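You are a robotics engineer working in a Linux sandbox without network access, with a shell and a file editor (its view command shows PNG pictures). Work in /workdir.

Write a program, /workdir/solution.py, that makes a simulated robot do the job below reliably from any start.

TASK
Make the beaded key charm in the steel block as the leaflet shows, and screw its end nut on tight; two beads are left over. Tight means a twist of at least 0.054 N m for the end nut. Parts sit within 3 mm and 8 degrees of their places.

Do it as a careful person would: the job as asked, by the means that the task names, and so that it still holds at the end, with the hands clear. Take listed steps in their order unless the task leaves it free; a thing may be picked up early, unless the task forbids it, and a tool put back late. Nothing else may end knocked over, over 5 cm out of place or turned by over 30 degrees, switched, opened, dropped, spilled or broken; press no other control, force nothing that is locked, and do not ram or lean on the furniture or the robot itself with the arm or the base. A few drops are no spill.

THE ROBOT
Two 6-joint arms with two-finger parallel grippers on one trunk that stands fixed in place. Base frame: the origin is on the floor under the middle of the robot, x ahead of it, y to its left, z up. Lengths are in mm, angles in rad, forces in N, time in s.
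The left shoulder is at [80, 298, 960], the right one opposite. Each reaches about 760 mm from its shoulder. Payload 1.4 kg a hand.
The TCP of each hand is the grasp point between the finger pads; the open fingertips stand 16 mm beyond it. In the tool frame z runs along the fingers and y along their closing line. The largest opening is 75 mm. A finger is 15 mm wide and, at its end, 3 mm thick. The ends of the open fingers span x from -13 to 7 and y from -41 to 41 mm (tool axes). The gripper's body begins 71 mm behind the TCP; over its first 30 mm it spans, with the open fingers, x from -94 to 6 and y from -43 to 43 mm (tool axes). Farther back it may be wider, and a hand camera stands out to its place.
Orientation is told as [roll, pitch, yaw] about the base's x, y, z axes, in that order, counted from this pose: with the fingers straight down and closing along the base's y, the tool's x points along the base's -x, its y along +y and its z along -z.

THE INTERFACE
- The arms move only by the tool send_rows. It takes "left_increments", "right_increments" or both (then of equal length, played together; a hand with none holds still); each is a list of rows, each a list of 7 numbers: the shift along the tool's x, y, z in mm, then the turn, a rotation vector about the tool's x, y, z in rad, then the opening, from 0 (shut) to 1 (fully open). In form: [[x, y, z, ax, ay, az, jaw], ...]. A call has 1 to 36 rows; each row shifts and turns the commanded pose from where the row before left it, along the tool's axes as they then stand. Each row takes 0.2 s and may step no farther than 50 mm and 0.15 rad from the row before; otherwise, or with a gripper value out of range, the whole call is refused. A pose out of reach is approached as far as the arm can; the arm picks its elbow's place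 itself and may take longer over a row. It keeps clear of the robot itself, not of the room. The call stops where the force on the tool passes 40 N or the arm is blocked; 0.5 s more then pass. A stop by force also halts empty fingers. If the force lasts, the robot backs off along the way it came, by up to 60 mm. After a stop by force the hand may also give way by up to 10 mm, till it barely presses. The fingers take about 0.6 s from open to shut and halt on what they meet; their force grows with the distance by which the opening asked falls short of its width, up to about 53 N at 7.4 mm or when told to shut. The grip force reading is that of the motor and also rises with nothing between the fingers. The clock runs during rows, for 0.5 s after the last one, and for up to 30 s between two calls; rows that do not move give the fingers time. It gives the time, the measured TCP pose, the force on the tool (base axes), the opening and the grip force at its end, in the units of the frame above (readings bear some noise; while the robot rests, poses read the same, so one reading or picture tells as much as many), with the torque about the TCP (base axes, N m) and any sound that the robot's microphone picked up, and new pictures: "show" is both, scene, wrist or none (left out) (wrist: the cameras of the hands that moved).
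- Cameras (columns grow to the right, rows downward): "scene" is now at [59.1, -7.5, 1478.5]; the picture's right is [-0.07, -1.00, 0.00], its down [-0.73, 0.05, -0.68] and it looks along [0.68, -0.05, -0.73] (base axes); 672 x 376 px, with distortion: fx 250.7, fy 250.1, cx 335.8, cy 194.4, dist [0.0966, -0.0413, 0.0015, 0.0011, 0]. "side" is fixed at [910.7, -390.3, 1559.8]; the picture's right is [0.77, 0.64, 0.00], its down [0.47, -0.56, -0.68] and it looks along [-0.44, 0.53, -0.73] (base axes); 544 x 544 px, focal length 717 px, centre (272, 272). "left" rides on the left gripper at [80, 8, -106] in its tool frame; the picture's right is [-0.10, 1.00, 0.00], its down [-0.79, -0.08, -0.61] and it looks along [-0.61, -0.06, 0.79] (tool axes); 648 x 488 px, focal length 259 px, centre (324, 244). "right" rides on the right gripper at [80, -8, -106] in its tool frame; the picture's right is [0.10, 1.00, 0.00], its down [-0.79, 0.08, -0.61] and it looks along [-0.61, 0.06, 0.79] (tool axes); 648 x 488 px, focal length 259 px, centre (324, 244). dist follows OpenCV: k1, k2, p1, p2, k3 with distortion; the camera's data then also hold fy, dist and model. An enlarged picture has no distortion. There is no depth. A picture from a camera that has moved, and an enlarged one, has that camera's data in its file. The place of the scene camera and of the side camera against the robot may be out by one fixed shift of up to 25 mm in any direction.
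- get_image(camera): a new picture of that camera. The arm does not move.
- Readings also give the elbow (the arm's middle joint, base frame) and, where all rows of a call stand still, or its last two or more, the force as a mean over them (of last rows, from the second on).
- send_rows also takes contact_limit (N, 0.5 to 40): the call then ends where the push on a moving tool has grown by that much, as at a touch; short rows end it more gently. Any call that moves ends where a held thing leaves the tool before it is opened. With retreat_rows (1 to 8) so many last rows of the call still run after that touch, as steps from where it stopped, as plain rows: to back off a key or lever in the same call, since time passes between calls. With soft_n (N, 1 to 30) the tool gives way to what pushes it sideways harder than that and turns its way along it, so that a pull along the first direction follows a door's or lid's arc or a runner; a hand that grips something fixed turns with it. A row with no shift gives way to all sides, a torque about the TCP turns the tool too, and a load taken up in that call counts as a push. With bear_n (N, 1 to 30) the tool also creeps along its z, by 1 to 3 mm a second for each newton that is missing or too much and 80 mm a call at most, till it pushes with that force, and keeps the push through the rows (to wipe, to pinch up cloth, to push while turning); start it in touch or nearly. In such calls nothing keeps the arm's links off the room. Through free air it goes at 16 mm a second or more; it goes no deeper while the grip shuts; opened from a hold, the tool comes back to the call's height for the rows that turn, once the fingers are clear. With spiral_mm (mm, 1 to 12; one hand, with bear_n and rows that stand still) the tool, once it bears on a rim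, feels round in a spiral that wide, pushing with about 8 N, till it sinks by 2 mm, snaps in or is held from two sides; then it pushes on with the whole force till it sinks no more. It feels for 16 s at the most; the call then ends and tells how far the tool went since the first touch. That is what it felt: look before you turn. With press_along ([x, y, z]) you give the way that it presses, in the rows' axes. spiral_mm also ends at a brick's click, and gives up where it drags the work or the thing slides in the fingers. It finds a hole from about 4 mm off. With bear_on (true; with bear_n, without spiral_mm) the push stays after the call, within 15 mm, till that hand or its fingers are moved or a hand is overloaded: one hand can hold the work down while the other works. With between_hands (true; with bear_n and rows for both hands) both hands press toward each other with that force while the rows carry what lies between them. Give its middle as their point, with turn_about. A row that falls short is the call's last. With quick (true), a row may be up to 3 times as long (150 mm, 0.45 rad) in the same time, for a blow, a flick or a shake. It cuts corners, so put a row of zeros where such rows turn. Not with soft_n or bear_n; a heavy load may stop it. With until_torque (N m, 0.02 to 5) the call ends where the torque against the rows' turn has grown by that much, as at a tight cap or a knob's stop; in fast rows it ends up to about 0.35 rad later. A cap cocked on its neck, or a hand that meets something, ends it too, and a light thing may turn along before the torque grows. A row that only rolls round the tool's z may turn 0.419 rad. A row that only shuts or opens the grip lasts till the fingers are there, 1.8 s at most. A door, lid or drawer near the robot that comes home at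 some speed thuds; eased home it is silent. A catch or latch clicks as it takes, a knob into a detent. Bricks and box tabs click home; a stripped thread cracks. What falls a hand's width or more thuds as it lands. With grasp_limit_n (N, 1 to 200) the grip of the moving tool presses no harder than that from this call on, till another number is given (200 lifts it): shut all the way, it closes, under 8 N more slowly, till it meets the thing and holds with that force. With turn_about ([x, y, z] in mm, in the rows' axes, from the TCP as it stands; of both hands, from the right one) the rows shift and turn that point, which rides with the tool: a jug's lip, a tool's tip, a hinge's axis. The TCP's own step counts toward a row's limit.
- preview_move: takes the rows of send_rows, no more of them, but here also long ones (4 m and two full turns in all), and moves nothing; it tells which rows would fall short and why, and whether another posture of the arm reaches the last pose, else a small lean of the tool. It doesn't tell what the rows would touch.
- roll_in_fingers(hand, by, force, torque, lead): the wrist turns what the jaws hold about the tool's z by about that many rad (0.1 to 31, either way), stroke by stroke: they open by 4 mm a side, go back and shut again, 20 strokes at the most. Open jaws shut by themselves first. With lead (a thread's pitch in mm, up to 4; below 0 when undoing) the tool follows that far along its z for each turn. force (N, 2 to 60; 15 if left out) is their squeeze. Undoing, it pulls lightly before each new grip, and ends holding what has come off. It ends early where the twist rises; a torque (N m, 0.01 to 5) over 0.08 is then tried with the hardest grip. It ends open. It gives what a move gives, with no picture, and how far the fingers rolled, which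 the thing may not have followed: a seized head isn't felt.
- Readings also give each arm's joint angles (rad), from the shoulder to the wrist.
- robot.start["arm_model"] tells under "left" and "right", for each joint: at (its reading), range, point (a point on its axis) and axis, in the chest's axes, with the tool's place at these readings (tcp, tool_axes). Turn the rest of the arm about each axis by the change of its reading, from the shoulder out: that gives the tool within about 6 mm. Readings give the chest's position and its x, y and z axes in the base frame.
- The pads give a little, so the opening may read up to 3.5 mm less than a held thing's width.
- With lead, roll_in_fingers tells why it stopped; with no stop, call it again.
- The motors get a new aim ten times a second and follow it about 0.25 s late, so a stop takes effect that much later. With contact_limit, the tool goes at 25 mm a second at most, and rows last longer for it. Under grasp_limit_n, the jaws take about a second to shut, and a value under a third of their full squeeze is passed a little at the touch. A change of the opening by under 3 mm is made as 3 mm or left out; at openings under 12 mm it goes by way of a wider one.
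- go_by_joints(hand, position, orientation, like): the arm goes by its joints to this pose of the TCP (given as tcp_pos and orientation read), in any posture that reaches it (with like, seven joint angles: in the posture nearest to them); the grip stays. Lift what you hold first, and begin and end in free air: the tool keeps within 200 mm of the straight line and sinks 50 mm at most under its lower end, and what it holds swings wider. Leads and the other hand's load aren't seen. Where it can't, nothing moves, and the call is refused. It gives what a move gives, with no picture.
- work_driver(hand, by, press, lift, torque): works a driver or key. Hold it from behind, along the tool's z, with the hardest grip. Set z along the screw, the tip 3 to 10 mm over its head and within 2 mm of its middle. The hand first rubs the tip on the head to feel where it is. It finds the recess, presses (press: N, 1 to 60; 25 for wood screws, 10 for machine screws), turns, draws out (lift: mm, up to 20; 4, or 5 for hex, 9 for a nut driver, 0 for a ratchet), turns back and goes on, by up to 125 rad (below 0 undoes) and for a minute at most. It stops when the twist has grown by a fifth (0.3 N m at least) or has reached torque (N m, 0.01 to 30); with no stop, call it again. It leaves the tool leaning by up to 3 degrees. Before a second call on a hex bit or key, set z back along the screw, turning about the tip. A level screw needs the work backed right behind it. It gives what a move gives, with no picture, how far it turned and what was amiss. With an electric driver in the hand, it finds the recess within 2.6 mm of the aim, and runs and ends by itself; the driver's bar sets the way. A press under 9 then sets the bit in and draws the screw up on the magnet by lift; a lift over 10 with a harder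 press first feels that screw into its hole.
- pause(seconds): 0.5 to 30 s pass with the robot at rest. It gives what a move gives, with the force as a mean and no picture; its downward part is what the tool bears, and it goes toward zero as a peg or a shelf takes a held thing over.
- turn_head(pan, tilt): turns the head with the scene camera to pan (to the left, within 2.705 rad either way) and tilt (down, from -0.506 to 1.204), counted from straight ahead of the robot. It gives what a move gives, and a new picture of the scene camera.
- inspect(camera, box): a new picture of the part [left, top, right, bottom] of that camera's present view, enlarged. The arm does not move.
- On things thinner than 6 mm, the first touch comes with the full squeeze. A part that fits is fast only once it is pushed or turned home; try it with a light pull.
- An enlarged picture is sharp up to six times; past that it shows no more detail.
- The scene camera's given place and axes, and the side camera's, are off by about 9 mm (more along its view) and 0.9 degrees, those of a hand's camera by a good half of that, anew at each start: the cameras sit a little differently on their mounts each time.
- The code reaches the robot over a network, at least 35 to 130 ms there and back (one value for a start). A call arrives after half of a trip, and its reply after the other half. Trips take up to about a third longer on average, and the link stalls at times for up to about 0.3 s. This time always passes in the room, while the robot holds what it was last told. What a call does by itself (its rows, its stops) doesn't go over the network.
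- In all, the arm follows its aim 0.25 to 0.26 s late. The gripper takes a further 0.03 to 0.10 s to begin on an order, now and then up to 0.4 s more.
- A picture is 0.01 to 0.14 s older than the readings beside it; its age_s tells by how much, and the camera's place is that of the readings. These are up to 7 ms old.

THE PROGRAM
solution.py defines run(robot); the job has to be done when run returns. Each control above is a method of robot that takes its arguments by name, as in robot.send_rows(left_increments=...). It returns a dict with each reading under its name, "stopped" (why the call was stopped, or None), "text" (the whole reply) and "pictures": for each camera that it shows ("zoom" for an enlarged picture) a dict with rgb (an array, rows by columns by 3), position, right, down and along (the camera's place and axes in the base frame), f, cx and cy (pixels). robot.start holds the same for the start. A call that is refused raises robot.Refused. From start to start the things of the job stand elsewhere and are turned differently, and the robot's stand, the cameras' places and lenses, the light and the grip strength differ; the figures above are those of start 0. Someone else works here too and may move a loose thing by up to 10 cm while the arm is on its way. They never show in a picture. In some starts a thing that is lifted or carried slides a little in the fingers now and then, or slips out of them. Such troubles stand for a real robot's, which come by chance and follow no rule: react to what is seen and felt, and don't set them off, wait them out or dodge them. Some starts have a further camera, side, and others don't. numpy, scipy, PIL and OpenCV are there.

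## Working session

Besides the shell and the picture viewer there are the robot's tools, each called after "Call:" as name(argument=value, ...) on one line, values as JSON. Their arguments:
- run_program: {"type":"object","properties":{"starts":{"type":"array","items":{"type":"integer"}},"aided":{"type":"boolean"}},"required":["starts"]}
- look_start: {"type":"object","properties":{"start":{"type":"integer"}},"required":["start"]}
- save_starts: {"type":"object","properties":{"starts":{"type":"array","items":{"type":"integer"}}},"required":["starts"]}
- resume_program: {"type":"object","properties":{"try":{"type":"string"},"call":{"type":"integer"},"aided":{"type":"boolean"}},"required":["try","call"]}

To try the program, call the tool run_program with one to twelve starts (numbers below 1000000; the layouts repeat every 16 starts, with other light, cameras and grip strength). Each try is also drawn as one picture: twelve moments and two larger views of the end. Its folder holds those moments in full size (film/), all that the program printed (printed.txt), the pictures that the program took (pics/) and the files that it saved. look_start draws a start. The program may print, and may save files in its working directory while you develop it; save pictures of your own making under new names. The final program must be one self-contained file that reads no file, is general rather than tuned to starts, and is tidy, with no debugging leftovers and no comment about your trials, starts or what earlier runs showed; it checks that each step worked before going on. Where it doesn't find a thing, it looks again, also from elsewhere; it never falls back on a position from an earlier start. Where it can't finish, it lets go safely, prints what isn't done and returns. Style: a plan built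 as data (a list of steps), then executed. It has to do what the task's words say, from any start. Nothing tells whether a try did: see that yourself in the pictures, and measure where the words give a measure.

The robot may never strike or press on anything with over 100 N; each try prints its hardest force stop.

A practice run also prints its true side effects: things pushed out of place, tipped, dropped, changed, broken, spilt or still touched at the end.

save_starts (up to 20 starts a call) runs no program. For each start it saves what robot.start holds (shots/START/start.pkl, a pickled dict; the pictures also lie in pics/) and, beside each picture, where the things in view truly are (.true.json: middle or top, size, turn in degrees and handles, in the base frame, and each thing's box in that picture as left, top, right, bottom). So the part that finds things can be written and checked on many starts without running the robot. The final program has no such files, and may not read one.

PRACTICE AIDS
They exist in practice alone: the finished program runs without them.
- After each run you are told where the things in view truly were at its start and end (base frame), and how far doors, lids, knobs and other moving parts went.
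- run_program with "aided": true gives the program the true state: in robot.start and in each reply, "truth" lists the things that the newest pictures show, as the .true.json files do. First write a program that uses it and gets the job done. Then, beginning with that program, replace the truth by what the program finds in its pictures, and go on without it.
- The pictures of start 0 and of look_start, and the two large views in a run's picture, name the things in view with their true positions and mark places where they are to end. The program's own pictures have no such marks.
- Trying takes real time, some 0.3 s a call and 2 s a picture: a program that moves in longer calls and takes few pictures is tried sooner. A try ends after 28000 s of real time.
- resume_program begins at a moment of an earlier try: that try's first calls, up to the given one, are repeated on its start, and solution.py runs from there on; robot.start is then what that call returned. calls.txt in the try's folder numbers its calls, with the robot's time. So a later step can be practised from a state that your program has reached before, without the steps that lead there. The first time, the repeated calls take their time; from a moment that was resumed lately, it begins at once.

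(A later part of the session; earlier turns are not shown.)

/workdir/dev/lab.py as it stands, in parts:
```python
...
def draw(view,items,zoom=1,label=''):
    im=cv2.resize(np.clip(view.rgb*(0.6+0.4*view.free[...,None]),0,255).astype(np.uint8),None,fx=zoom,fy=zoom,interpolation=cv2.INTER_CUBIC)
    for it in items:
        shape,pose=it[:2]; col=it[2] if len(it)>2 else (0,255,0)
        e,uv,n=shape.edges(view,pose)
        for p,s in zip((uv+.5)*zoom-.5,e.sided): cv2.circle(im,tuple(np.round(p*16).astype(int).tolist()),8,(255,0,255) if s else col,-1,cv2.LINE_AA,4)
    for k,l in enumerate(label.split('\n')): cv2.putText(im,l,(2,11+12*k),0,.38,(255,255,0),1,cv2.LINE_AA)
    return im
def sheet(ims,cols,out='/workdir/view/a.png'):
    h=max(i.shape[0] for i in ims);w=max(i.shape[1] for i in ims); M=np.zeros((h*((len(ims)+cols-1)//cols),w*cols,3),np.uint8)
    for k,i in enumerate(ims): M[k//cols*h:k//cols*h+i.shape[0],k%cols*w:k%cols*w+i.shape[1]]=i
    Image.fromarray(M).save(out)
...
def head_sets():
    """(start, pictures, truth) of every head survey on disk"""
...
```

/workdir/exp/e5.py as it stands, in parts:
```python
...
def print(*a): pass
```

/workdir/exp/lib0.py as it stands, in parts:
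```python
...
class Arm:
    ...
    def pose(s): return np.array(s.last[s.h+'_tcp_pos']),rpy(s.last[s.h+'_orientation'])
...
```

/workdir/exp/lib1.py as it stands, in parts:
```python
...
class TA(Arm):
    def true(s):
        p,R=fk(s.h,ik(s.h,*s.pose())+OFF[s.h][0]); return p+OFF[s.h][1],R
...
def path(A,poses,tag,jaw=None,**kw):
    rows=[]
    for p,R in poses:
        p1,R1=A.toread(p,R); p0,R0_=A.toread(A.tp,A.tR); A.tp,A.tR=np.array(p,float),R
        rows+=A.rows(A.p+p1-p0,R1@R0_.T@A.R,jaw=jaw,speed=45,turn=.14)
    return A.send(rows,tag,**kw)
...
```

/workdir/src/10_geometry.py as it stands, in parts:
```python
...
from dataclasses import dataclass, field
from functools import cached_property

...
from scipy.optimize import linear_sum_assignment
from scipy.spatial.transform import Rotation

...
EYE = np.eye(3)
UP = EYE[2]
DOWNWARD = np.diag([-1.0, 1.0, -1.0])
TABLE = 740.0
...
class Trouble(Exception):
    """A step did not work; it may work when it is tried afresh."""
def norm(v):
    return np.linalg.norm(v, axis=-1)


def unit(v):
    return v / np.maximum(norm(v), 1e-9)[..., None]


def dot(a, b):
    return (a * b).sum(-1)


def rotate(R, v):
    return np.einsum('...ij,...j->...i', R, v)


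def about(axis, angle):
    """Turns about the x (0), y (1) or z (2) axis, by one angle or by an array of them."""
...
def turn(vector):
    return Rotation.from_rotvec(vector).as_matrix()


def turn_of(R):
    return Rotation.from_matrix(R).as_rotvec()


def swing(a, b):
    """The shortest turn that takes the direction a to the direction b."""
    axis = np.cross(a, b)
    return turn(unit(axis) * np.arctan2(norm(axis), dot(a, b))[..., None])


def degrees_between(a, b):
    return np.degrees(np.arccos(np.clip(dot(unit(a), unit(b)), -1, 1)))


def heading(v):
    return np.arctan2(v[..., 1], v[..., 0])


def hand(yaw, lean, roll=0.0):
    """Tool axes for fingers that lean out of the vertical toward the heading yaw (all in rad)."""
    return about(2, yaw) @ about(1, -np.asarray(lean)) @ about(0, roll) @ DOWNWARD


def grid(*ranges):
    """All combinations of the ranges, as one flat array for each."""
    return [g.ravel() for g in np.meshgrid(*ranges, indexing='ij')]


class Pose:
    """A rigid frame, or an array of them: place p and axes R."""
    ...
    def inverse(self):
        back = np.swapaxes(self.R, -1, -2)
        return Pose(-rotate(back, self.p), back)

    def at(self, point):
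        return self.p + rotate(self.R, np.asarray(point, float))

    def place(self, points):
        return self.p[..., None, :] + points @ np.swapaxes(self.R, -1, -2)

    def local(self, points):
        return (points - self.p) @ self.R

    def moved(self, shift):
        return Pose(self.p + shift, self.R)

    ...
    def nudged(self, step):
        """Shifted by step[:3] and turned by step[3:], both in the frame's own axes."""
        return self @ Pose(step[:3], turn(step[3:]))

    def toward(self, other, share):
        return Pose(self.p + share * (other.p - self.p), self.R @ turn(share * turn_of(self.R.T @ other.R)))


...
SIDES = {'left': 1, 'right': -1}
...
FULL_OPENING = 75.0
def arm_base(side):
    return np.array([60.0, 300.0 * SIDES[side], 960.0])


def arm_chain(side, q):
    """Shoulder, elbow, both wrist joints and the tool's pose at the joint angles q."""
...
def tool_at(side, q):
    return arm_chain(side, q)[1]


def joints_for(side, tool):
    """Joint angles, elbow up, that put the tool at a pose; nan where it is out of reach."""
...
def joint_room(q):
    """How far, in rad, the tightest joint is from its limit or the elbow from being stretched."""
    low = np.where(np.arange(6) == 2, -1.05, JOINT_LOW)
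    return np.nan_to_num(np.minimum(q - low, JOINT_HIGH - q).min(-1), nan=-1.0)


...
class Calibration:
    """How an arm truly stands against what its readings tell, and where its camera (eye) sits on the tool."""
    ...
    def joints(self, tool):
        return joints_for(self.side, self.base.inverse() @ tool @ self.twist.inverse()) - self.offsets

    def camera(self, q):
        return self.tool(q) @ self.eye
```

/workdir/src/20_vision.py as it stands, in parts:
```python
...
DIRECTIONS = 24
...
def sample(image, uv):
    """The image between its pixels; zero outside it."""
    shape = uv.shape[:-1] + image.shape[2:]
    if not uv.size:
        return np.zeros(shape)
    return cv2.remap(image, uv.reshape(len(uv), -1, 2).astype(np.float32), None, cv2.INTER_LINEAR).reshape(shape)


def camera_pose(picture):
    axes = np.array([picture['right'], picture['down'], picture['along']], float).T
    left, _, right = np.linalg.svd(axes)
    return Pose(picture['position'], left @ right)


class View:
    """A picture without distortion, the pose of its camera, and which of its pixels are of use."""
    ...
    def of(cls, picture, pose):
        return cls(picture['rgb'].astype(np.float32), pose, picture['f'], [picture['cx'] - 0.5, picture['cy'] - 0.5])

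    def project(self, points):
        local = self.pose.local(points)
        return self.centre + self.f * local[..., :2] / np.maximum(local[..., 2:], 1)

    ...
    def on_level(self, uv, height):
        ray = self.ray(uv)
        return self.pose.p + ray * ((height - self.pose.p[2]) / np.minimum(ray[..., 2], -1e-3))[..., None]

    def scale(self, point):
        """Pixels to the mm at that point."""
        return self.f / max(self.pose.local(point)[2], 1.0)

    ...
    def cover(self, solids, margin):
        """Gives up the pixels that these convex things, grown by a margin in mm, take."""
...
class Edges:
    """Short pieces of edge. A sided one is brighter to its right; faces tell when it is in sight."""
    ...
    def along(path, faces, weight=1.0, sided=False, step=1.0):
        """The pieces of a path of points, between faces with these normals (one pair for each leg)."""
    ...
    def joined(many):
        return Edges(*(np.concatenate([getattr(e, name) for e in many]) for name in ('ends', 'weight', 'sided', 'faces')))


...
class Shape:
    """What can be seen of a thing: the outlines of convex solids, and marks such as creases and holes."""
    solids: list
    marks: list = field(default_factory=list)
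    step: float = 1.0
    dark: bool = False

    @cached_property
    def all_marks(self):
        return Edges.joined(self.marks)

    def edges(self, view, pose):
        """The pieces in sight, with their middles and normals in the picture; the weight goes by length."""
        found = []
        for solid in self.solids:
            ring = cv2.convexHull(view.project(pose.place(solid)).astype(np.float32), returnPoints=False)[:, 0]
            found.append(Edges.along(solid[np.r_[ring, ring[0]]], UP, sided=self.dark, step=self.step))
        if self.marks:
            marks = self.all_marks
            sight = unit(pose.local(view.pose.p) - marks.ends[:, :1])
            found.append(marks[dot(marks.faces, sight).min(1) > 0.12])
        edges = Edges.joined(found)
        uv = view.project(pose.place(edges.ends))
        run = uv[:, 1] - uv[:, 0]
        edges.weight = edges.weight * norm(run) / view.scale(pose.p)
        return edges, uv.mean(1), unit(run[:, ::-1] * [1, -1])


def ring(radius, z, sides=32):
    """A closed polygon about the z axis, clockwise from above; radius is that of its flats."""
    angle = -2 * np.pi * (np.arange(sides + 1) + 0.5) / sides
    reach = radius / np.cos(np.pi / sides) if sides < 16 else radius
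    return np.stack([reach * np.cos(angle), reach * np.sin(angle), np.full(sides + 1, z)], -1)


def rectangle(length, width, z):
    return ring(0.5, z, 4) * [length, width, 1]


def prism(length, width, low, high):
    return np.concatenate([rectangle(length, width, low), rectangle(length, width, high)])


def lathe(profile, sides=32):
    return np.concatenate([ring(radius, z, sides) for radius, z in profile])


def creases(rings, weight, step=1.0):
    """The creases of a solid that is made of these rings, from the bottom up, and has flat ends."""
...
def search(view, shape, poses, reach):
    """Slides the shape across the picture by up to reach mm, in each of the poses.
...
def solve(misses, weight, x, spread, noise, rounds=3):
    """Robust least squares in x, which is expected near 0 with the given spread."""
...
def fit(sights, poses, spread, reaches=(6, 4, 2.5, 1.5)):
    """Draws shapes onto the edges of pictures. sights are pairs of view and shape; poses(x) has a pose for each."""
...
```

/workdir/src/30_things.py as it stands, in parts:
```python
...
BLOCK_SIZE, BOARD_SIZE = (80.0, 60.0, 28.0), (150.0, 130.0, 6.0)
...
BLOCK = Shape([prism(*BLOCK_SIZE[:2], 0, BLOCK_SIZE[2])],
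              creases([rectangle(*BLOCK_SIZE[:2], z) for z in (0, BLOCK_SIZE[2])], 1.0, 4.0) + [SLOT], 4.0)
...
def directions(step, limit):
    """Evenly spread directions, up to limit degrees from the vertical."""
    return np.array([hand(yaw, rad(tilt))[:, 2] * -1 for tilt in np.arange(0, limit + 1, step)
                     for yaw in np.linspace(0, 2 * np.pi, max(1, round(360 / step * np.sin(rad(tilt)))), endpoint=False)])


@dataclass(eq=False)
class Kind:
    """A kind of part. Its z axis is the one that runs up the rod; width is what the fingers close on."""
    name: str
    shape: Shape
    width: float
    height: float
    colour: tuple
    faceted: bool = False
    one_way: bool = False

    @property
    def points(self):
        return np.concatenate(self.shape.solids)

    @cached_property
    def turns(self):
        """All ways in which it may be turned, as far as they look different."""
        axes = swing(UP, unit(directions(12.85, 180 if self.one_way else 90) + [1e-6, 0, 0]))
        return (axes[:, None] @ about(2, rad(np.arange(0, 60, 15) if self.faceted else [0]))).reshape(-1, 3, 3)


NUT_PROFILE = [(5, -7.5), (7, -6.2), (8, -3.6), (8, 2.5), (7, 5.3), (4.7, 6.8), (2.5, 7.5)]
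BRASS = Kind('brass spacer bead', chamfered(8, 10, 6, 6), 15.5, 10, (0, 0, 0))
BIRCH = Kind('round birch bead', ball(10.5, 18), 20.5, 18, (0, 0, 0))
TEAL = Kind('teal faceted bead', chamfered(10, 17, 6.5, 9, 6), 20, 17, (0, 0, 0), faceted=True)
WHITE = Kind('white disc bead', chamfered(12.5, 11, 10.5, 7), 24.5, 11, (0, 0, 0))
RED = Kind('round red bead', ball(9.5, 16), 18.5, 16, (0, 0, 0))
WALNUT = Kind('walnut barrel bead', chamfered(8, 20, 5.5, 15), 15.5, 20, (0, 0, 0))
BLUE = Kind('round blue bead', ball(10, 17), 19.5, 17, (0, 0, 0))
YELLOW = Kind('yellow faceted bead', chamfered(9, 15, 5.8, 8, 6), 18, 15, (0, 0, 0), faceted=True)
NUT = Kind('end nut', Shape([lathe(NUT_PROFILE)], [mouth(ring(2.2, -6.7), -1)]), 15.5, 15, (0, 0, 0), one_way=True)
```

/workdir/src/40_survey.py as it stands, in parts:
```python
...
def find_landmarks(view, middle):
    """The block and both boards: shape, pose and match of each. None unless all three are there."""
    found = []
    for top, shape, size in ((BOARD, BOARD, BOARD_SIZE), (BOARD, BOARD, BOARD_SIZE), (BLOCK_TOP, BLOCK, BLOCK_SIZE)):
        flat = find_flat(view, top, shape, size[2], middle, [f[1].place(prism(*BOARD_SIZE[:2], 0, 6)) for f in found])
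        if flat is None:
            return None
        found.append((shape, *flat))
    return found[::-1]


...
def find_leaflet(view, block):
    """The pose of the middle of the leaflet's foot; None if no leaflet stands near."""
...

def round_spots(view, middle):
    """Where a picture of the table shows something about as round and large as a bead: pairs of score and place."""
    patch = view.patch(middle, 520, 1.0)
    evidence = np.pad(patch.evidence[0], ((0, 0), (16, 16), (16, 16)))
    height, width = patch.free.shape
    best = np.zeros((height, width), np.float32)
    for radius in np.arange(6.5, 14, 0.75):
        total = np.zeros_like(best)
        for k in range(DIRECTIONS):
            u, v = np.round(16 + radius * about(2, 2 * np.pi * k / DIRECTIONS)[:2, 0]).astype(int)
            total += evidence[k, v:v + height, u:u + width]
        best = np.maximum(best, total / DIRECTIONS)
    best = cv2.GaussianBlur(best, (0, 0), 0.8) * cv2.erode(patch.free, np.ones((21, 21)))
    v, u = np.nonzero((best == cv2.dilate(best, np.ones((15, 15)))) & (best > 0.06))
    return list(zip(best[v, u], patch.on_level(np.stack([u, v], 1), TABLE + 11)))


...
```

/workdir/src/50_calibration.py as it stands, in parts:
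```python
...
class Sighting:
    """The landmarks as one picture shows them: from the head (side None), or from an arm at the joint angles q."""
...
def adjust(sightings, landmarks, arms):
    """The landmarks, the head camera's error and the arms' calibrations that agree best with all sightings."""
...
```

View /workdir/view/a.png

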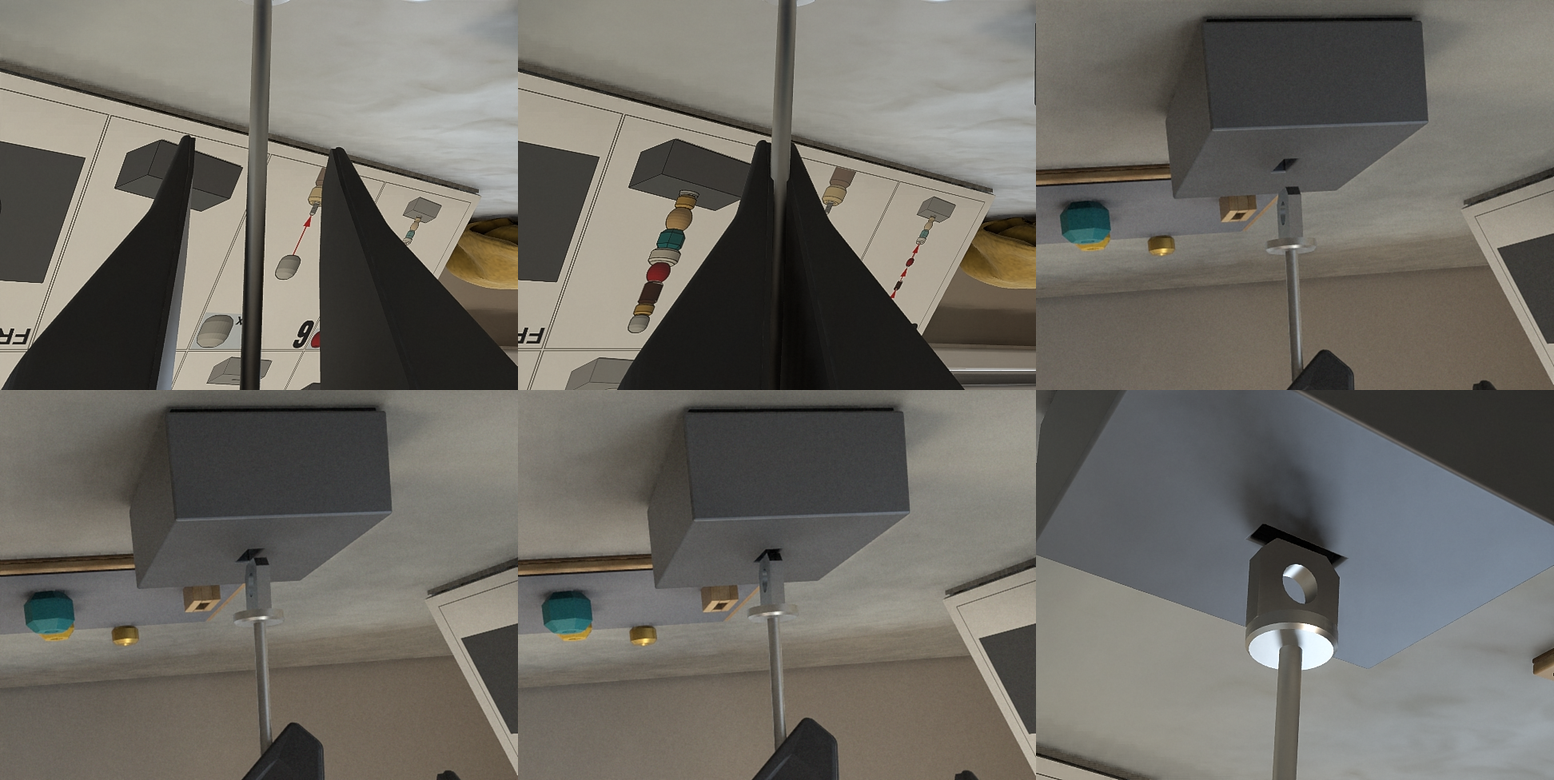

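```bash
cd /workdir && python3 - <<'E'
s=open('/workdir/src/20_vision.py').read()
a=s.index("        found = []\n        for solid in self.solids:"); b=s.index("        run = uv[:, 1] - uv[:, 0]")
s=s[:a]+'''        eye, found, hulls = pose.local(view.pose.p), [], []
        for solid in self.solids:
            corners = view.project(pose.place(solid))
            order = cv2.convexHull(corners.astype(np.float32), returnPoints=False)[:, 0]
            hulls.append(corners[np.r_[order, order[0]]])
            found.append(Edges.along(solid[np.r_[order, order[0]]], UP, sided=self.dark, step=self.step))
        if self.marks:
            marks = self.all_marks
            found.append(marks[dot(marks.faces, unit(eye - marks.ends[:, :1])).min(1) > 0.12])
        edges = Edges.joined(found)
        uv = view.project(pose.place(edges.ends))
        for solid, hull in zip(self.solids, hulls) if len(hulls) > 1 else ():
            low, high, z = solid[:, 2].min(), solid[:, 2].max(), edges.ends[:, 0, 2]
            beyond = (z < low + 0.01) & (eye[2] > low) | (z > high - 0.01) & (eye[2] < high)
            inside = dot(uv.mean(1)[:, None] - hull[1:], unit(np.diff(hull, axis=0)[:, ::-1] * [1, -1])).max(1) < -1
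            edges, uv = edges[~(beyond & inside)], uv[~(beyond & inside)]
'''+s[b:]
s=s.replace('''"""What can be seen of a thing: the outlines of convex solids, and marks such as creases and holes."""''','''"""What can be seen of a thing: the outlines of convex solids, stacked along z, and marks such as creases."""''')
s+='''

@dataclass
class Seen:
    """A thing as several views show it: its pose in each, and the share of its edges that each bears out."""
    views: list
    poses: Pose
    quality: np.ndarray
    score: float

    @property
    def sights(self):
        return unit(self.poses.p - np.array([view.pose.p for view in self.views]))


def observe(views, shape, guesses, reach, freedom=0.12, tries=4):
    """Finds a shape within reach mm of one of the guessed poses, turned alike in all views."""
    points = guesses[::max(len(guesses) // 20, 1)].place(np.concatenate(shape.solids)).reshape(-1, 3)
    middle = (points.min(0) + points.max(0)) / 2
    size = 2 * (norm(points - middle).max() + reach + 3)
    fine = [view.patch(middle, size, 6) for view in views]
    found = [search(view.patch(middle, size, 2.5), shape, guesses, reach) for view in fine]
    totals = sum(scores for scores, _ in found)
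    results = []
    for _ in range(min(tries, len(guesses))):
        best = totals.argmax()
        totals[np.einsum('kij,ij->k', guesses.R, guesses.R[best]) > 1 + 2 * np.cos(2 * freedom)] -= 1e3
        start = Pose([poses.p[best] for _, poses in found], guesses.R[best])
        axes = np.array([view.pose.R for view in fine])

        def poses(x):
            return Pose(start.p + rotate(axes, x[3:].reshape(-1, 3)), turn(x[:3]) @ start.R)

        x, matches = fit([(view, shape) for view in fine], poses, np.r_[[freedom] * 3, [2, 2, 3] * len(views)])
        support = np.array([m.support(pose) for m, pose in zip(matches, poses(x))])
        length = np.array([m.length for m in matches])
        results.append(Seen(fine, poses(x), support / np.maximum(length, 20), (support - 0.2 * length).sum()))
    return max(results, key=lambda seen: seen.score)


def fuse(points, directions, along, across):
    """The likeliest place, from points that are each known to within along in their direction and across else."""
    outer = directions[:, :, None] * directions[:, None, :]
    trust = outer / np.reshape(along, (-1, 1, 1)) ** 2 + (EYE - outer) / np.reshape(across, (-1, 1, 1)) ** 2
    return np.linalg.solve(trust.sum(0), rotate(trust, points).sum(0))
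'''
open('/workdir/src/20_vision.py','w').write(s)
s=open('/workdir/src/30_things.py').read()
for n,c in dict(BRASS=(.17,-.52,-.25),BIRCH=(.15,-.26,-.15),TEAL=(-.82,.07,-.55),WHITE=(-.03,.02,.3),RED=(.95,.05,-.8),WALNUT=(.26,-.15,-1.0),BLUE=(-.31,.58,-.65),YELLOW=(.21,-1.06,-.35),NUT=(0,0,-.2)).items():
    a=s.index('\n'+n+' = Kind'); b=s.index('(0, 0, 0)',a); s=s[:b]+str(c)+s[b+9:]
s+='''
ROD, TAB, COLLAR = 113.0, 16.0, 3.0


def rod(low, high=ROD):
    """The bar's rod between two heights over the underside of its collar."""
    return lathe([(2, low), (2, high - 1), (1.2, high)], 16)


def bar_foot():
    """The solids and marks of the bar's tab and collar."""
    tab = [rectangle(width, 4, z) for width, z in ((8, -TAB), (14, 3 - TAB), (14, 0))]
    collar = [ring(radius, z) for radius, z in ((8, 0), (8, COLLAR - 0.5), (7.5, COLLAR))]
    eye = [ring(3, 0)[:, [0, 2, 1]] + [0, 2 * face, -9] for face in (1, -1)]
    marks = creases(tab, 0.6) + creases(collar, 0.6) + [Edges.along(path, unit(path[0] * EYE[1])) for path in eye]
    return [np.concatenate(tab), np.concatenate(collar)], marks


BAR_FOOT = Shape(bar_foot()[0] + [rod(COLLAR, 25)], bar_foot()[1])
BAR = Kind('charm bar', Shape([bar_foot()[0][1], rod(COLLAR)], step=2.0), 4, ROD + TAB, (0, 0, 0), one_way=True)
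'''
open('/workdir/src/30_things.py','w').write(s)
s=open('/workdir/src/40_survey.py').read()
a=s.index("def round_spots")
s=s[:a]+'''@dataclass
class Spot:
    """Something about as round and as large as a bead."""
    view: View
    place: np.ndarray
    roundness: float
    colour: np.ndarray


def colour_at(view, place, grey):
    """Redness, blueness and brightness round a place, against the colour grey of the table."""
    u, v = grid(*[np.linspace(-5, 5, 9) * view.scale(place)] * 2)
    red, green, blue = np.log((np.median(sample(view.rgb, view.project(place) + np.stack([u, v], 1)), 0) + 10) / (grey + 10))
    return np.array([red - green, blue - green, (red + green + blue) / 3])


def colour_misfit(kind, colour):
    """How unlike a kind a colour is; about 1 for the right kind."""
    wanted = np.array(kind.colour)
    return norm((colour - wanted) / np.r_[0.07 + 0.17 * np.abs(wanted[:2]), 0.35])


def round_spots(view, grey):
    patch = view.patch(view.on_level(np.array(view.free.shape[::-1]) / 2, TABLE), 520, 1.0)
    evidence = np.pad(patch.evidence[0], ((0, 0), (16, 16), (16, 16)))
    height, width = patch.free.shape
    best = np.zeros((height, width), np.float32)
    for radius in np.arange(6.5, 14, 0.75):
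        total = np.zeros_like(best)
        for k in range(DIRECTIONS):
            u, v = np.round(16 + radius * about(2, 2 * np.pi * k / DIRECTIONS)[:2, 0]).astype(int)
            total += evidence[k, v:v + height, u:u + width]
        best = np.maximum(best, total / DIRECTIONS)
    best = cv2.GaussianBlur(best, (0, 0), 0.8) * cv2.erode(patch.free, np.ones((13, 13)))
    v, u = np.nonzero((best == cv2.dilate(best, np.ones((15, 15)))) & (best > 0.07))
    places = patch.on_level(np.stack([u, v], 1), TABLE + 11)
    return [Spot(view, place, roundness, colour_at(view, place, grey)) for place, roundness in zip(places, best[v, u])]


def distinct(spots):
    kept = []
    for spot in sorted(spots, key=lambda s: -s.roundness):
        if all(norm(spot.place - other.place) > 12 for other in kept):
            kept.append(spot)
    return kept[:30]


def find_standing_bar(spots):
    """The bar, from the spot that is its collar; None if it does not stand."""
    upright = swing(UP, directions(3, 9))
    found = [observe([s.view], BAR.shape, Pose(s.view.on_level(s.view.project(s.place), TABLE + 25) - COLLAR * UP, upright),
                     4, 0.02, 1) for s in spots if norm(s.colour[:2]) < 0.3]
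    return max([seen for seen in found if seen.quality[0] > 0.3 and seen.score > 25], key=lambda s: s.score, default=None)


def identify(spots, kinds, ruled_out):
    """Which spot is which of the kinds: for each, how it is seen, or None."""
    cost, found = np.zeros((len(kinds), len(spots) + len(kinds))), {}
    for k, kind in enumerate(kinds):
        for s, spot in enumerate(spots):
            misfit = colour_misfit(kind, spot.colour)
            if misfit < 3.5 and not any(other is kind and norm(place - spot.place) < 15 for other, place in ruled_out):
                if (kind, s) not in found:
                    found[kind, s] = observe([spot.view], kind.shape, Pose(spot.place, kind.turns), 3, tries=2)
                cost[k, s] = min(0.05 * misfit ** 2 + 0.25 - found[kind, s].quality[0] - spot.roundness, 0)
    return [found[kinds[k], s] if cost[k, s] < 0 else None for k, s in zip(*linear_sum_assignment(cost))]
'''
open('/workdir/src/40_survey.py','w').write(s)
E
cat > /tmp/t13.py <<'E'
exec(open('/workdir/dev/lab.py').read())
KS=[BRASS,BRASS,BIRCH,TEAL,WHITE,RED,WALNUT,BLUE,YELLOW,NUT]; ims=[]
for k,P,T in head_sets()[:5]:
    t0=time.time(); given=camera_pose(P[0]); v=View.of(P[0],given); L=find_landmarks(v,np.array([500,20,740.])); lm,head,_,_=adjust([Sighting(None,None,given,[l[2] for l in L])],[l[:2] for l in L],{})
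    leaf=find_leaflet(View.of(P[0],given.nudged(head)),lm[0][1]); B=np.array([t['centre'] for t in T if 'block' in t['name']][0]); off=(B-lm[0][1].p)*[1,1,0]; spots=[]
    for p in P[1:7]:
        v=View.of(p,given.nudged(head)).cover([leaf.place(np.array([(0,210,0),(0,-210,0),(80,210,266),(80,-210,266.)])),lm[0][1].place(BLOCK.solids[0])],2)
        grey=np.median(v.rgb[View(v.rgb,v.pose,v.f,v.centre,v.free.copy()).cover([q.place(prism(160,140,0,6)) for s,q in lm[1:]],0).free>.5],0)
        spots+=round_spots(v,grey)
    spots=distinct(spots); t1=time.time(); bar=find_standing_bar(spots); t2=time.time()
    spots=[s for s in spots if norm(s.view.project(s.place)-s.view.project(bar.poses.p[0]))>14*s.view.scale(s.place)]
    F=identify(spots,KS,[]); print(k,len(spots),'bar',bar.poses.p[0]+off,bar.quality,bar.score,'%.1f %.1f %.1f'%(t1-t0,t2-t1,time.time()-t2))
    for kind,s in zip(KS,F):
        if s is None: print('MISSING',kind.name); continue
        t=min([t for t in T if t['name']==kind.name] or [dict(centre=[0,0,0],tilt=-1)],key=lambda t:norm(np.array(t['centre'])-s.poses.p[0]-off))
        ims.append(draw(s.views[0],[(kind.shape,s.poses[0])],130/s.views[0].free.shape[0],'%s %.2f\nd%.0f t%d/%d'%(kind.name.replace('round ','')[:6],s.quality[0],norm((t['centre']-s.poses.p[0]-off)[:2]),degrees_between(s.poses.z[0],UP),t['tilt'])))
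sheet(ims,10)
E
python3 /tmp/t13.py
```

```text
3 11 bar [ 479.79 -172.77  762.41] [0.7] 91.27583688314144 2.9 0.5 2.3
11 12 bar [577.05 -23.18 761.55] [0.66] 97.10302601194743 2.6 0.7 2.2
12 12 bar [531.61 -74.08 761.57] [0.67] 88.66948725926619 2.9 0.8 2.3
5 12 bar [533.59 -72.45 761.82] [0.72] 99.65675716267631 2.7 0.7 2.3
6 11 bar [ 541.93 -114.21  761.76] [0.73] 104.3729195993161 2.7 0.7 2.0
```

View /workdir/view/a.png

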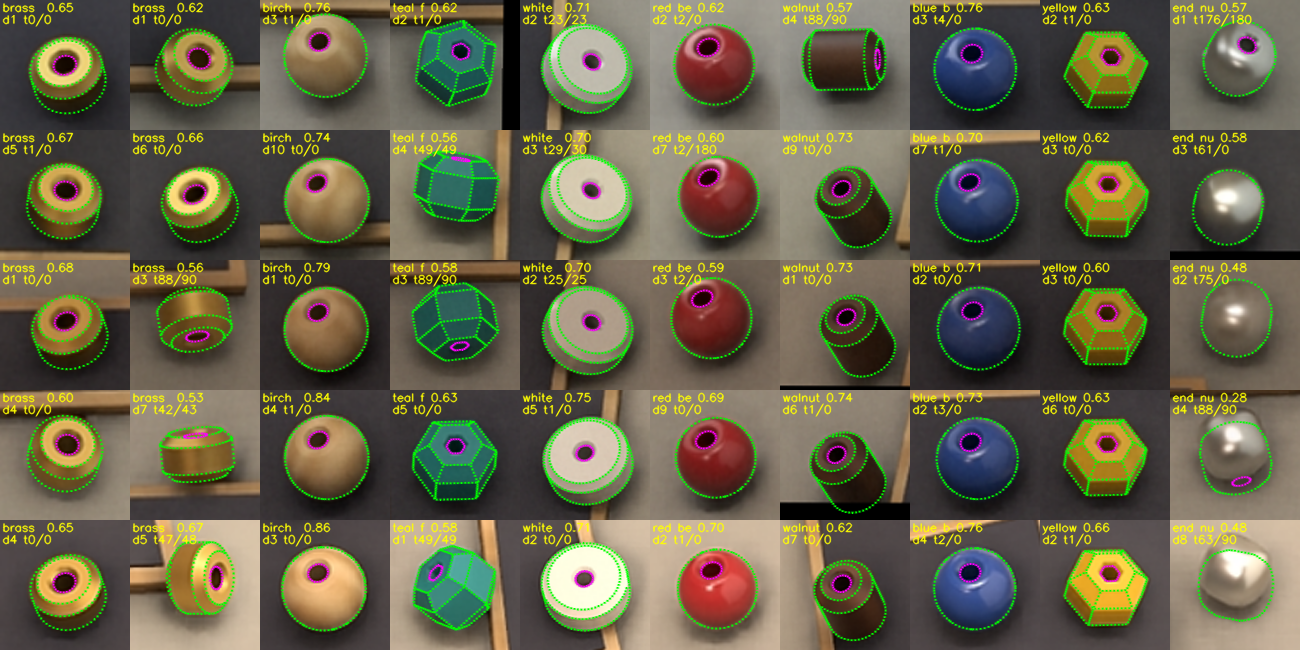

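```bash
cd /workdir
cat > src/60_room.py <<'E'


# ---------------------------------------------------------------------------------- what is where

# Across a finger, from its tip back: z, least x, greatest x, thickness (tool axes).
FINGER = np.array([(16, -5.5, 6, 2), (10, -11, 6.5, 3), (3, -17, 7, 4), (-5, -24, 7.5, 5), (-15, -34, 8, 6.5),
                   (-28, -49, 9.5, 12), (-42, -72, 11, 18), (-56, -95, 12, 26), (-70, -95, 12, 30)], float)
# The rest of the hand as balls: x, y, z, radius.
HAND = np.array([(x, y, -88, 20) for x in (-80, -55, -30, -5) for y in (-40, 0, 40)]
                + [(-44, 0, z, 34) for z in (-120, -150, -180)] + [(x, 0, -122, 16) for x in (5, 30, 55)]
                + [(86, y, -117, 19) for y in (-8, 8)], float)
LINK_RADIUS = 42.0


def finger_points(rows, opening, side, step):
    return np.array([(x, side * (opening / 2 + y), z) for z, low, high, thickness in rows
                     for x in np.linspace(low, high, int((high - low) / step(z)) + 2) for y in (0, thickness)])


def finger_solids(opening):
    return [finger_points(rows, opening, side, lambda z: 100) for side in (1, -1) for rows in (FINGER[:5], FINGER[4:])]


@lru_cache
def hand_balls(opening):
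    fingers = np.concatenate([finger_points(FINGER, opening, side, lambda z: 7 + (16 - z) / 4) for side in (1, -1)])
    return np.concatenate([np.c_[fingers, np.clip(-fingers[:, 2] / 15, 0, 4)], HAND])


def gaps(points, prisms):
    """How far points are from prisms that stand on the floor: x, y, heading, half length and width, rounding, top."""
    x, y, angle, length, width, rounding, top = np.asarray(prisms, np.float32).T
    points = points.astype(np.float32)[..., None, :]
    dx, dy = points[..., 0] - x, points[..., 1] - y
    a, b = np.abs(dx * np.cos(angle) + dy * np.sin(angle)) - length, np.abs(dy * np.cos(angle) - dx * np.sin(angle)) - width
    beside = np.hypot(np.maximum(a, 0), np.maximum(b, 0)) + np.minimum(np.maximum(a, b), 0) - rounding
    above = points[..., 2] - top
    return (np.hypot(np.maximum(beside, 0), np.maximum(above, 0)) + np.minimum(np.maximum(beside, above), 0)).min(-1)


def box(pose, length, width, height):
    return [*pose.p[:2], heading(pose.R[:, 0]), length / 2, width / 2, 0, TABLE + height]


def post(place, radius, top):
    return [*place[:2], 0, 0, 0, radius, top]


@dataclass(eq=False)
class Part:
    """A part on the table, or in a hand (then its pose is in the tool's axes)."""
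    kind: Kind
    pose: Pose

    def prisms(self):
        if self.kind is BAR:
            return [post(p, 9 if z < 10 else 4, p[2] + 4) for z in range(-12, 114, 10) for p in [self.pose.at(z * UP)]]
        points = self.pose.place(self.kind.points)
        return [post(self.pose.p, norm((points - self.pose.p)[:, :2]).max(), points[:, 2].max())]

    def balls(self):
        if self.kind is BAR:
            return np.array([(*self.pose.at(z * UP), 9 if z < 10 else 3) for z in range(-8, 114, 12)])
        return np.array([(*self.pose.p, norm(self.kind.points).max())])


@dataclass
class Room:
    """The things as they were last seen. stack lists what is in the block, from the bar up."""
    landmarks: list = field(default_factory=list)
    leaflet: Pose = None
    stand: np.ndarray = None
    parts: list = field(default_factory=list)
    strays: list = field(default_factory=list)
    stack: list = field(default_factory=list)

    @property
    def block(self):
        return self.landmarks[0][1]

    @property
    def seat(self):
        """The bar's pose when it is in the slot."""
        return self.block.moved(BLOCK_SIZE[2] * UP)

    @property
    def filled(self):
        """How high the beads reach over the seat."""
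        return COLLAR + sum(kind.height for kind in self.stack[1:])

    def ground(self):
        return [[0, 0, 0, 3000, 3000, 0, TABLE]] + [box(pose, *BOARD_SIZE) for _, pose in self.landmarks[1:]]

    def level(self, points):
        """The height of the table or board under points."""
        on_board = gaps(points * [1, 1, 0], self.ground()[1:]) < -1.5
        return TABLE + BOARD_SIZE[2] * on_board

    def resting(self, kind, pose):
        """The pose lowered or raised until the part just lies on the ground."""
        points = pose.place(kind.points)
        return pose.moved((self.level(points) - points[..., 2]).max(-1)[..., None] * UP)

    def obstacles(self, without=None):
        """All that stands on the ground, the robot's trunk, and fences to both sides."""
        prisms = [[0, 0, 0, 110, 170, 0, 2000]] + [[0, 1080 * s, 0, 2000, 500, 0, 2000] for s in (1, -1)]
        if self.landmarks:
            prisms.append(box(self.block, *BLOCK_SIZE))
        if self.leaflet is not None:
            prisms += [box(self.leaflet @ Pose([back + 90, 0, 0]), 180, 430, height)
                       for back, height in ((-3, 30), (5, 90), (22, 160), (42, 290))]
        if self.stand is not None:
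            board = min((pose for _, pose in self.landmarks[1:]), key=lambda pose: norm(pose.p - self.stand))
            prisms.append(box(Pose(self.stand, board.R), 32, 16, 18))
        if self.stack:
            prisms += [post(self.seat.p, 2.5, self.seat.p[2] + ROD)]
            heights = self.seat.p[2] + COLLAR + np.cumsum([0] + [kind.height for kind in self.stack[1:]])
            prisms += [post(self.seat.p, max(kind.width / 2, 8), top) for kind, top in zip(self.stack, heights)]
        prisms += [post(place, 12, TABLE + 26) for place in self.strays]
        return prisms + [prism for part in self.parts if part is not without for prism in part.prisms()]

    def backdrop(self):
        """The solids that a search of the table has to leave out."""
        solids = [self.block.place(BLOCK.solids[0])]
        if self.leaflet is not None:
            solids.append(self.leaflet.place(np.array([(0, 210, 0), (0, -210, 0), (90, 210, 290), (90, -210, 290)], float)))
        if self.stack:
            solids += [self.seat.place(lathe([(14, 0), (14, self.filled)])), self.seat.place(rod(0))]
        return solids
E
cat > src/70_arm.py <<'E'


# ---------------------------------------------------------------------------------- moving an arm

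MOST_ROWS = 36
ROW_SHIFT, ROW_TURN = 38.0, 0.13


class Slipped(Trouble):
    """The part has left the fingers."""


def read_pose(reply, side):
    roll, pitch, yaw = reply[side + '_orientation']
    return Pose(reply[side + '_tcp_pos'], about(2, yaw) @ about(1, pitch) @ about(0, roll) @ DOWNWARD)


def zoom_box(view, points, least):
    """The box of a camera's picture, of the same shape as the whole, that takes in these points."""
    size = np.array(view.free.shape[::-1], float)
    uv = view.project(points)
    share = np.clip(((uv.max(0) - uv.min(0)) / size).max(), least / size[0], 1)
    corner = np.clip((uv.max(0) + uv.min(0) - share * size) / 2, 0, (1 - share) * size)
    return [int(v) for v in np.r_[corner, corner + share * size]]


def around(point, radius):
    return point + radius * np.r_[EYE, -EYE]


class Arm:
    """One arm with its hand and camera. Poses are true ones, unless they are called read or sent."""

    def __init__(self, robot, side, room):
        self.robot, self.side, self.room = robot, side, room
        self.other = self.held = None
        picture = robot.start['pictures'][side]
        self.lens = picture
        self.calibration = Calibration(side, read_pose(robot.start, side).inverse() @ camera_pose(picture))
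        self.grey = None
        self.jaw = robot.start[side + '_opening']
        self.note(robot.start)
        self.anchor()

    def note(self, reply):
        self.read = read_pose(reply, self.side)
        self.q = joints_for(self.side, self.read)
        self.opening, self.squeeze = reply[self.side + '_opening'], reply[self.side + '_finger_force']
        self.moment = np.array(reply[self.side + '_moment'])

    def anchor(self):
        """Takes the arm to be commanded to where it is. bias is what is added to a command to make it come true."""
        self.sent, self.bias, self.target = self.read, Pose(np.zeros(3)), self.tool

    @property
    def tool(self):
        return self.calibration.tool(self.q)

    @property
    def load(self):
        return self.tool @ self.held.pose

    def command(self, path, pace=1.0, still=1, **options):
        """Runs through a list of joint angles."""
        rows = []
        for q in path:
            exact = tool_at(self.side, q)
            start, end = self.sent, Pose(exact.p + self.bias.p, self.bias.R @ exact.R)
            count = int(max(norm(end.p - start.p) / ROW_SHIFT, norm(turn_of(start.R.T @ end.R)) / ROW_TURN) / pace) + 1
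            for k in range(1, count + 1):
                pose = start.toward(end, k / count)
                step, self.sent = self.sent.inverse() @ pose, pose
                rows.append([*step.p, *turn_of(step.R)])
            self.target = self.calibration.tool(q)
        rows = [[*map(float, row), float(np.clip(self.jaw / FULL_OPENING, 0, 1))] for row in rows + [[0] * 6] * still]
        for first in range(0, len(rows), MOST_ROWS):
            reply = self.robot.send_rows(**{self.side + '_increments': rows[first:first + MOST_ROWS]}, **options)
            self.note(reply)
            if reply['stopped']:
                self.anchor()
            if self.held and (self.squeeze < 2.5 or self.opening < self.held.kind.thinnest - 4.5):
                self.anchor()
                name, self.held = self.held.kind.name, None
                raise Slipped(f'the {name} has slipped from the fingers')
            if reply['stopped']:
                if 'until_torque' in options:
                    return reply
                raise Trouble(f'the {self.side} arm was stopped: {reply["stopped"]}')
        return reply

    def move(self, *poses, **options):
        """Moves straight from pose to pose."""
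        path = [self.calibration.joints(pose) for pose in poses]
        if any(joint_room(q) < -0.02 for q in path):
            raise Trouble(f'the {self.side} arm cannot reach there')
        return self.command(path, **options)

    def steer(self, goal, gain, way=np.zeros(3)):
        """Corrects the coming commands by a share of what the tool is off the goal, except along the way."""
        off = goal.p - self.tool.p
        self.bias = Pose(self.bias.p + gain * (off - way * dot(off, way)),
                         turn(0.7 * gain * turn_of(goal.R @ self.tool.R.T)) @ self.bias.R)

    def settle(self, goal, within, way=np.zeros(3), tries=3):
        for _ in range(tries):
            off = goal.p - self.tool.p
            if norm(off - way * dot(off, way)) < within and norm(turn_of(goal.R @ self.tool.R.T)) < 0.015 * within:
                break
            self.steer(goal, 0.6, way)
            self.move(goal.moved(way * dot(self.target.p - goal.p, way)), still=0)

    def creep(self, goal, way, step, guided=0.0, press=7.0):
        """Goes along the way to the goal in short steps, steered by the readings but for the last guided mm.

        Gives the distance that is left, if something holds the tool back by press mm.
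        """
        least_lag = np.inf
        for _ in range(40):
            left, lag = dot(goal.p - self.tool.p, way), dot(self.target.p - self.tool.p, way)
            least_lag = min(least_lag, max(lag, 5.0))
            if left < 0.6 or lag > least_lag + press:
                break
            if left > guided:
                self.steer(goal, 0.5, way)
            self.move(goal.moved(way * (lag - left + min(step, left))), still=0)
        return left

    def open(self, opening):
        self.held, self.jaw = None, min(opening, FULL_OPENING)
        self.command([], still=2)

    def close(self, force):
        self.jaw = 0.0
        self.command([], still=2, grasp_limit_n=force)

    # ------------------------------------------------------------------ keeping clear

    def balls(self, q, opening, held=None):
        """The forearm, the hand and what it holds as balls, at these joint angles: centres and radii."""
        local = hand_balls(round(opening))
        local = local if held is None else np.concatenate([local, held.balls()])
        (_, elbow, wrist, flange), _ = arm_chain(self.side, q + self.calibration.offsets)
        links = np.stack([elbow + share * (wrist - elbow) for share in (0, 0.25, 0.5, 0.75, 1)] + [flange], -2)
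        return (np.concatenate([self.calibration.tool(q).place(local[:, :3]), links], -2),
                np.r_[local[:, 3], np.full(6, LINK_RADIUS)])

    def clearance(self, q, prisms, opening, held=None):
        centres, radii = self.balls(q, opening, held)
        return (gaps(centres, prisms) - radii).min(-1)

    def distance_to_other(self, q, opening, held=None):
        centres, radii = self.balls(q, opening, held)
        theirs, their_radii = self.other.balls(self.other.q, self.other.opening, self.other.held)
        apart = cdist(centres.reshape(-1, 3), theirs) - their_radii
        return (apart.min(1).reshape(centres.shape[:-1]) - radii).min(-1)

    def leg(self, start, end):
        """Joint angles from start to end, about a row apart."""
        a, b = tool_at(self.side, start), tool_at(self.side, end)
        size = max(np.abs(end - start).max() / 0.11, norm(b.p - a.p) / 30, norm(turn_of(a.R.T @ b.R)) / 0.11)
        return start + np.linspace(0, 1, int(size) + 2)[1:, None] * (end - start)

    def route(self, end):
        """A path of joint angles to end that keeps clear of everything: straight, or by way of raised poses."""
        prisms, opening = self.room.ground() + self.room.obstacles(), max(self.opening, self.jaw)

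        def room_at(q):
            return np.minimum(self.clearance(q, prisms, opening, self.held), self.distance_to_other(q, opening, self.held) - 12)

        def detours(q):
            tool = self.calibration.tool(q)
            up, back = grid((35, 70, 120, 180), (0, 60, 130))
            outward = unit((tool.p - arm_base(self.side)) * [1, 1, 0])
            raised = self.calibration.joints(tool.moved(up[:, None] * UP - back[:, None] * outward))
            return [q] + list(raised[joint_room(raised) > 0.03])

        ends = [(tool_at(self.side, q).p, room_at(q)) for q in (self.q, end)]

        @lru_cache(None)
        def clear(start, stop):
            path = self.leg(np.array(start), np.array(stop))
            path = np.concatenate([path, (path + np.r_[[start], path[:-1]]) / 2])
            tips = tool_at(self.side, path).p
            needed = np.minimum(16, np.min([room - 1.5 + 0.15 * np.maximum(norm(tips - p) - 35, 0) for p, room in ends], 0))
            return bool((room_at(path) >= needed).all())

        ready = self.calibration.joints(Pose([290, 300 * SIDES[self.side], 1010], hand(0.0, 0.4)))
        routes = [[self.q, a, *via, b, end] for a in detours(self.q) for b in detours(end) for via in ([], [ready])]
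        for stops in sorted(routes, key=lambda stops: np.abs(np.diff(stops, axis=0)).max(1).sum()):
            legs = [(a, b) for a, b in zip(stops, stops[1:]) if a is not b]
            if all(clear(tuple(a), tuple(b)) for a, b in legs):
                return np.concatenate([self.leg(a, b) for a, b in legs])
        return None

    def travel(self, goal, jaw=None, **options):
        """Takes the tool to a pose through free air; the other arm makes way if it has to."""
        end = self.calibration.joints(goal)
        if joint_room(end) < 0:
            raise Trouble(f'the {self.side} arm cannot reach there')
        self.jaw = self.jaw if jaw is None else jaw
        path = self.route(end)
        if path is None and not self.other.held and not self.other.parked:
            self.other.park()
            path = self.route(end)
        if path is None:
            raise Trouble(f'the {self.side} arm finds no free way')
        reply = self.command(path, **options)
        self.steer(goal, 0.3)
        return reply

    @property
    def parking(self):
        return Pose([235, 440 * SIDES[self.side], 1000], DOWNWARD)

    @property
    def parked(self):
        return norm(self.tool.p - self.parking.p) < 40

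    def park(self):
        if not self.parked:
            path = self.route(self.calibration.joints(self.parking))
            if path is None:
                raise Trouble(f'the {self.side} arm finds no free way back')
            self.command(path)

    # ------------------------------------------------------------------ looking

    def view(self, picture):
        view = View.of(picture, self.calibration.camera(self.q))
        fingers = [arm.tool.place(solid) for solid in finger_solids(0) for arm in ()]
        return view.cover([self.tool.place(solid) for solid in finger_solids(self.opening)], 0.5).cover(
            [self.other.tool.place(solid) for solid in finger_solids(self.other.opening)], 1.5)

    def photo(self, points):
        """An enlarged picture of these points."""
        whole = View.of(self.lens, self.calibration.camera(self.q))
        return self.view(self.robot.inspect(camera=self.side, box=zoom_box(whole, points, 108))['pictures']['zoom'])
E
sed -i '/fingers = \[arm.tool.place/d' src/70_arm.py
sed -i 's/from functools import cached_property/from functools import cached_property, lru_cache/; s/from scipy.spatial.transform import Rotation/from scipy.spatial.distance import cdist\nfrom scipy.spatial.transform import Rotation/' src/10_geometry.py
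python3 - <<'E'
s=open('/workdir/src/30_things.py').read()
s=s.replace('''    @cached_property
    def turns(self):''','''    @property
    def thinnest(self):
        return min(self.width, self.height)

    @cached_property
    def turns(self):''')
open('/workdir/src/30_things.py','w').write(s)
E
grep -h -o "stopped[^}]\{0,200\}" runs/01[34]_start0/log.txt | head -3; grep -h "left the\|held thing" runs/*/log.txt | head -3 | cut -c1-400; grep -h "grip" runs/014_start0/log.txt | cut -c1-200 | head -5; cat exp/e12.py
```

```text
stopped in row 1 (right hand): the held thing left the tool; the commanded pose is now the measured one
over r t177.4 true [515.62 -37.27 913.68] dp [   5.79 -101.79  -38.8 ] F [0.9, 1.5, 0.5] M [-0.06, 0.03, 0.02] o 0.0 38.1 stopped in row 1 (right hand): the held thing left the tool; the commanded pose is now the measured one
grip r t173.9 true [524.16 -33.59 756.15] dp [10.14  6.04 12.58] F [-1.6, -1.1, 1.1] M [0.04, -0.05, 0.02] o 15.3 13.2 
def settle(A,n=2):
    for i in range(n):
        p,R=A.true(); d=A.tp-p
        if np.abs(d).max()<1: break
        A.go(A.p+d*.6,ex(rv(A.tR@R.T)*.5)@A.R,'settle',n=1)
def run(robot):
    L,R=arms(robot); R.jaw=24/75; c=np.array([512,68,885.]); O=ori(-10,42); R.to(c-O@[0,0,10.5],O,fix=0); settle(R)
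    for k in range(26):
        swing(R,c,100,step=8,tag='back'); settle(R); R.grip(0,grasp_limit_n=8)
        swing(R,c,-100,-.2,step=8); c[2]-=.2; nb(robot); R.grip(24)
    look(robot,L,c)
    pickle.dump(LOG,open('log.pkl','wb'))
```

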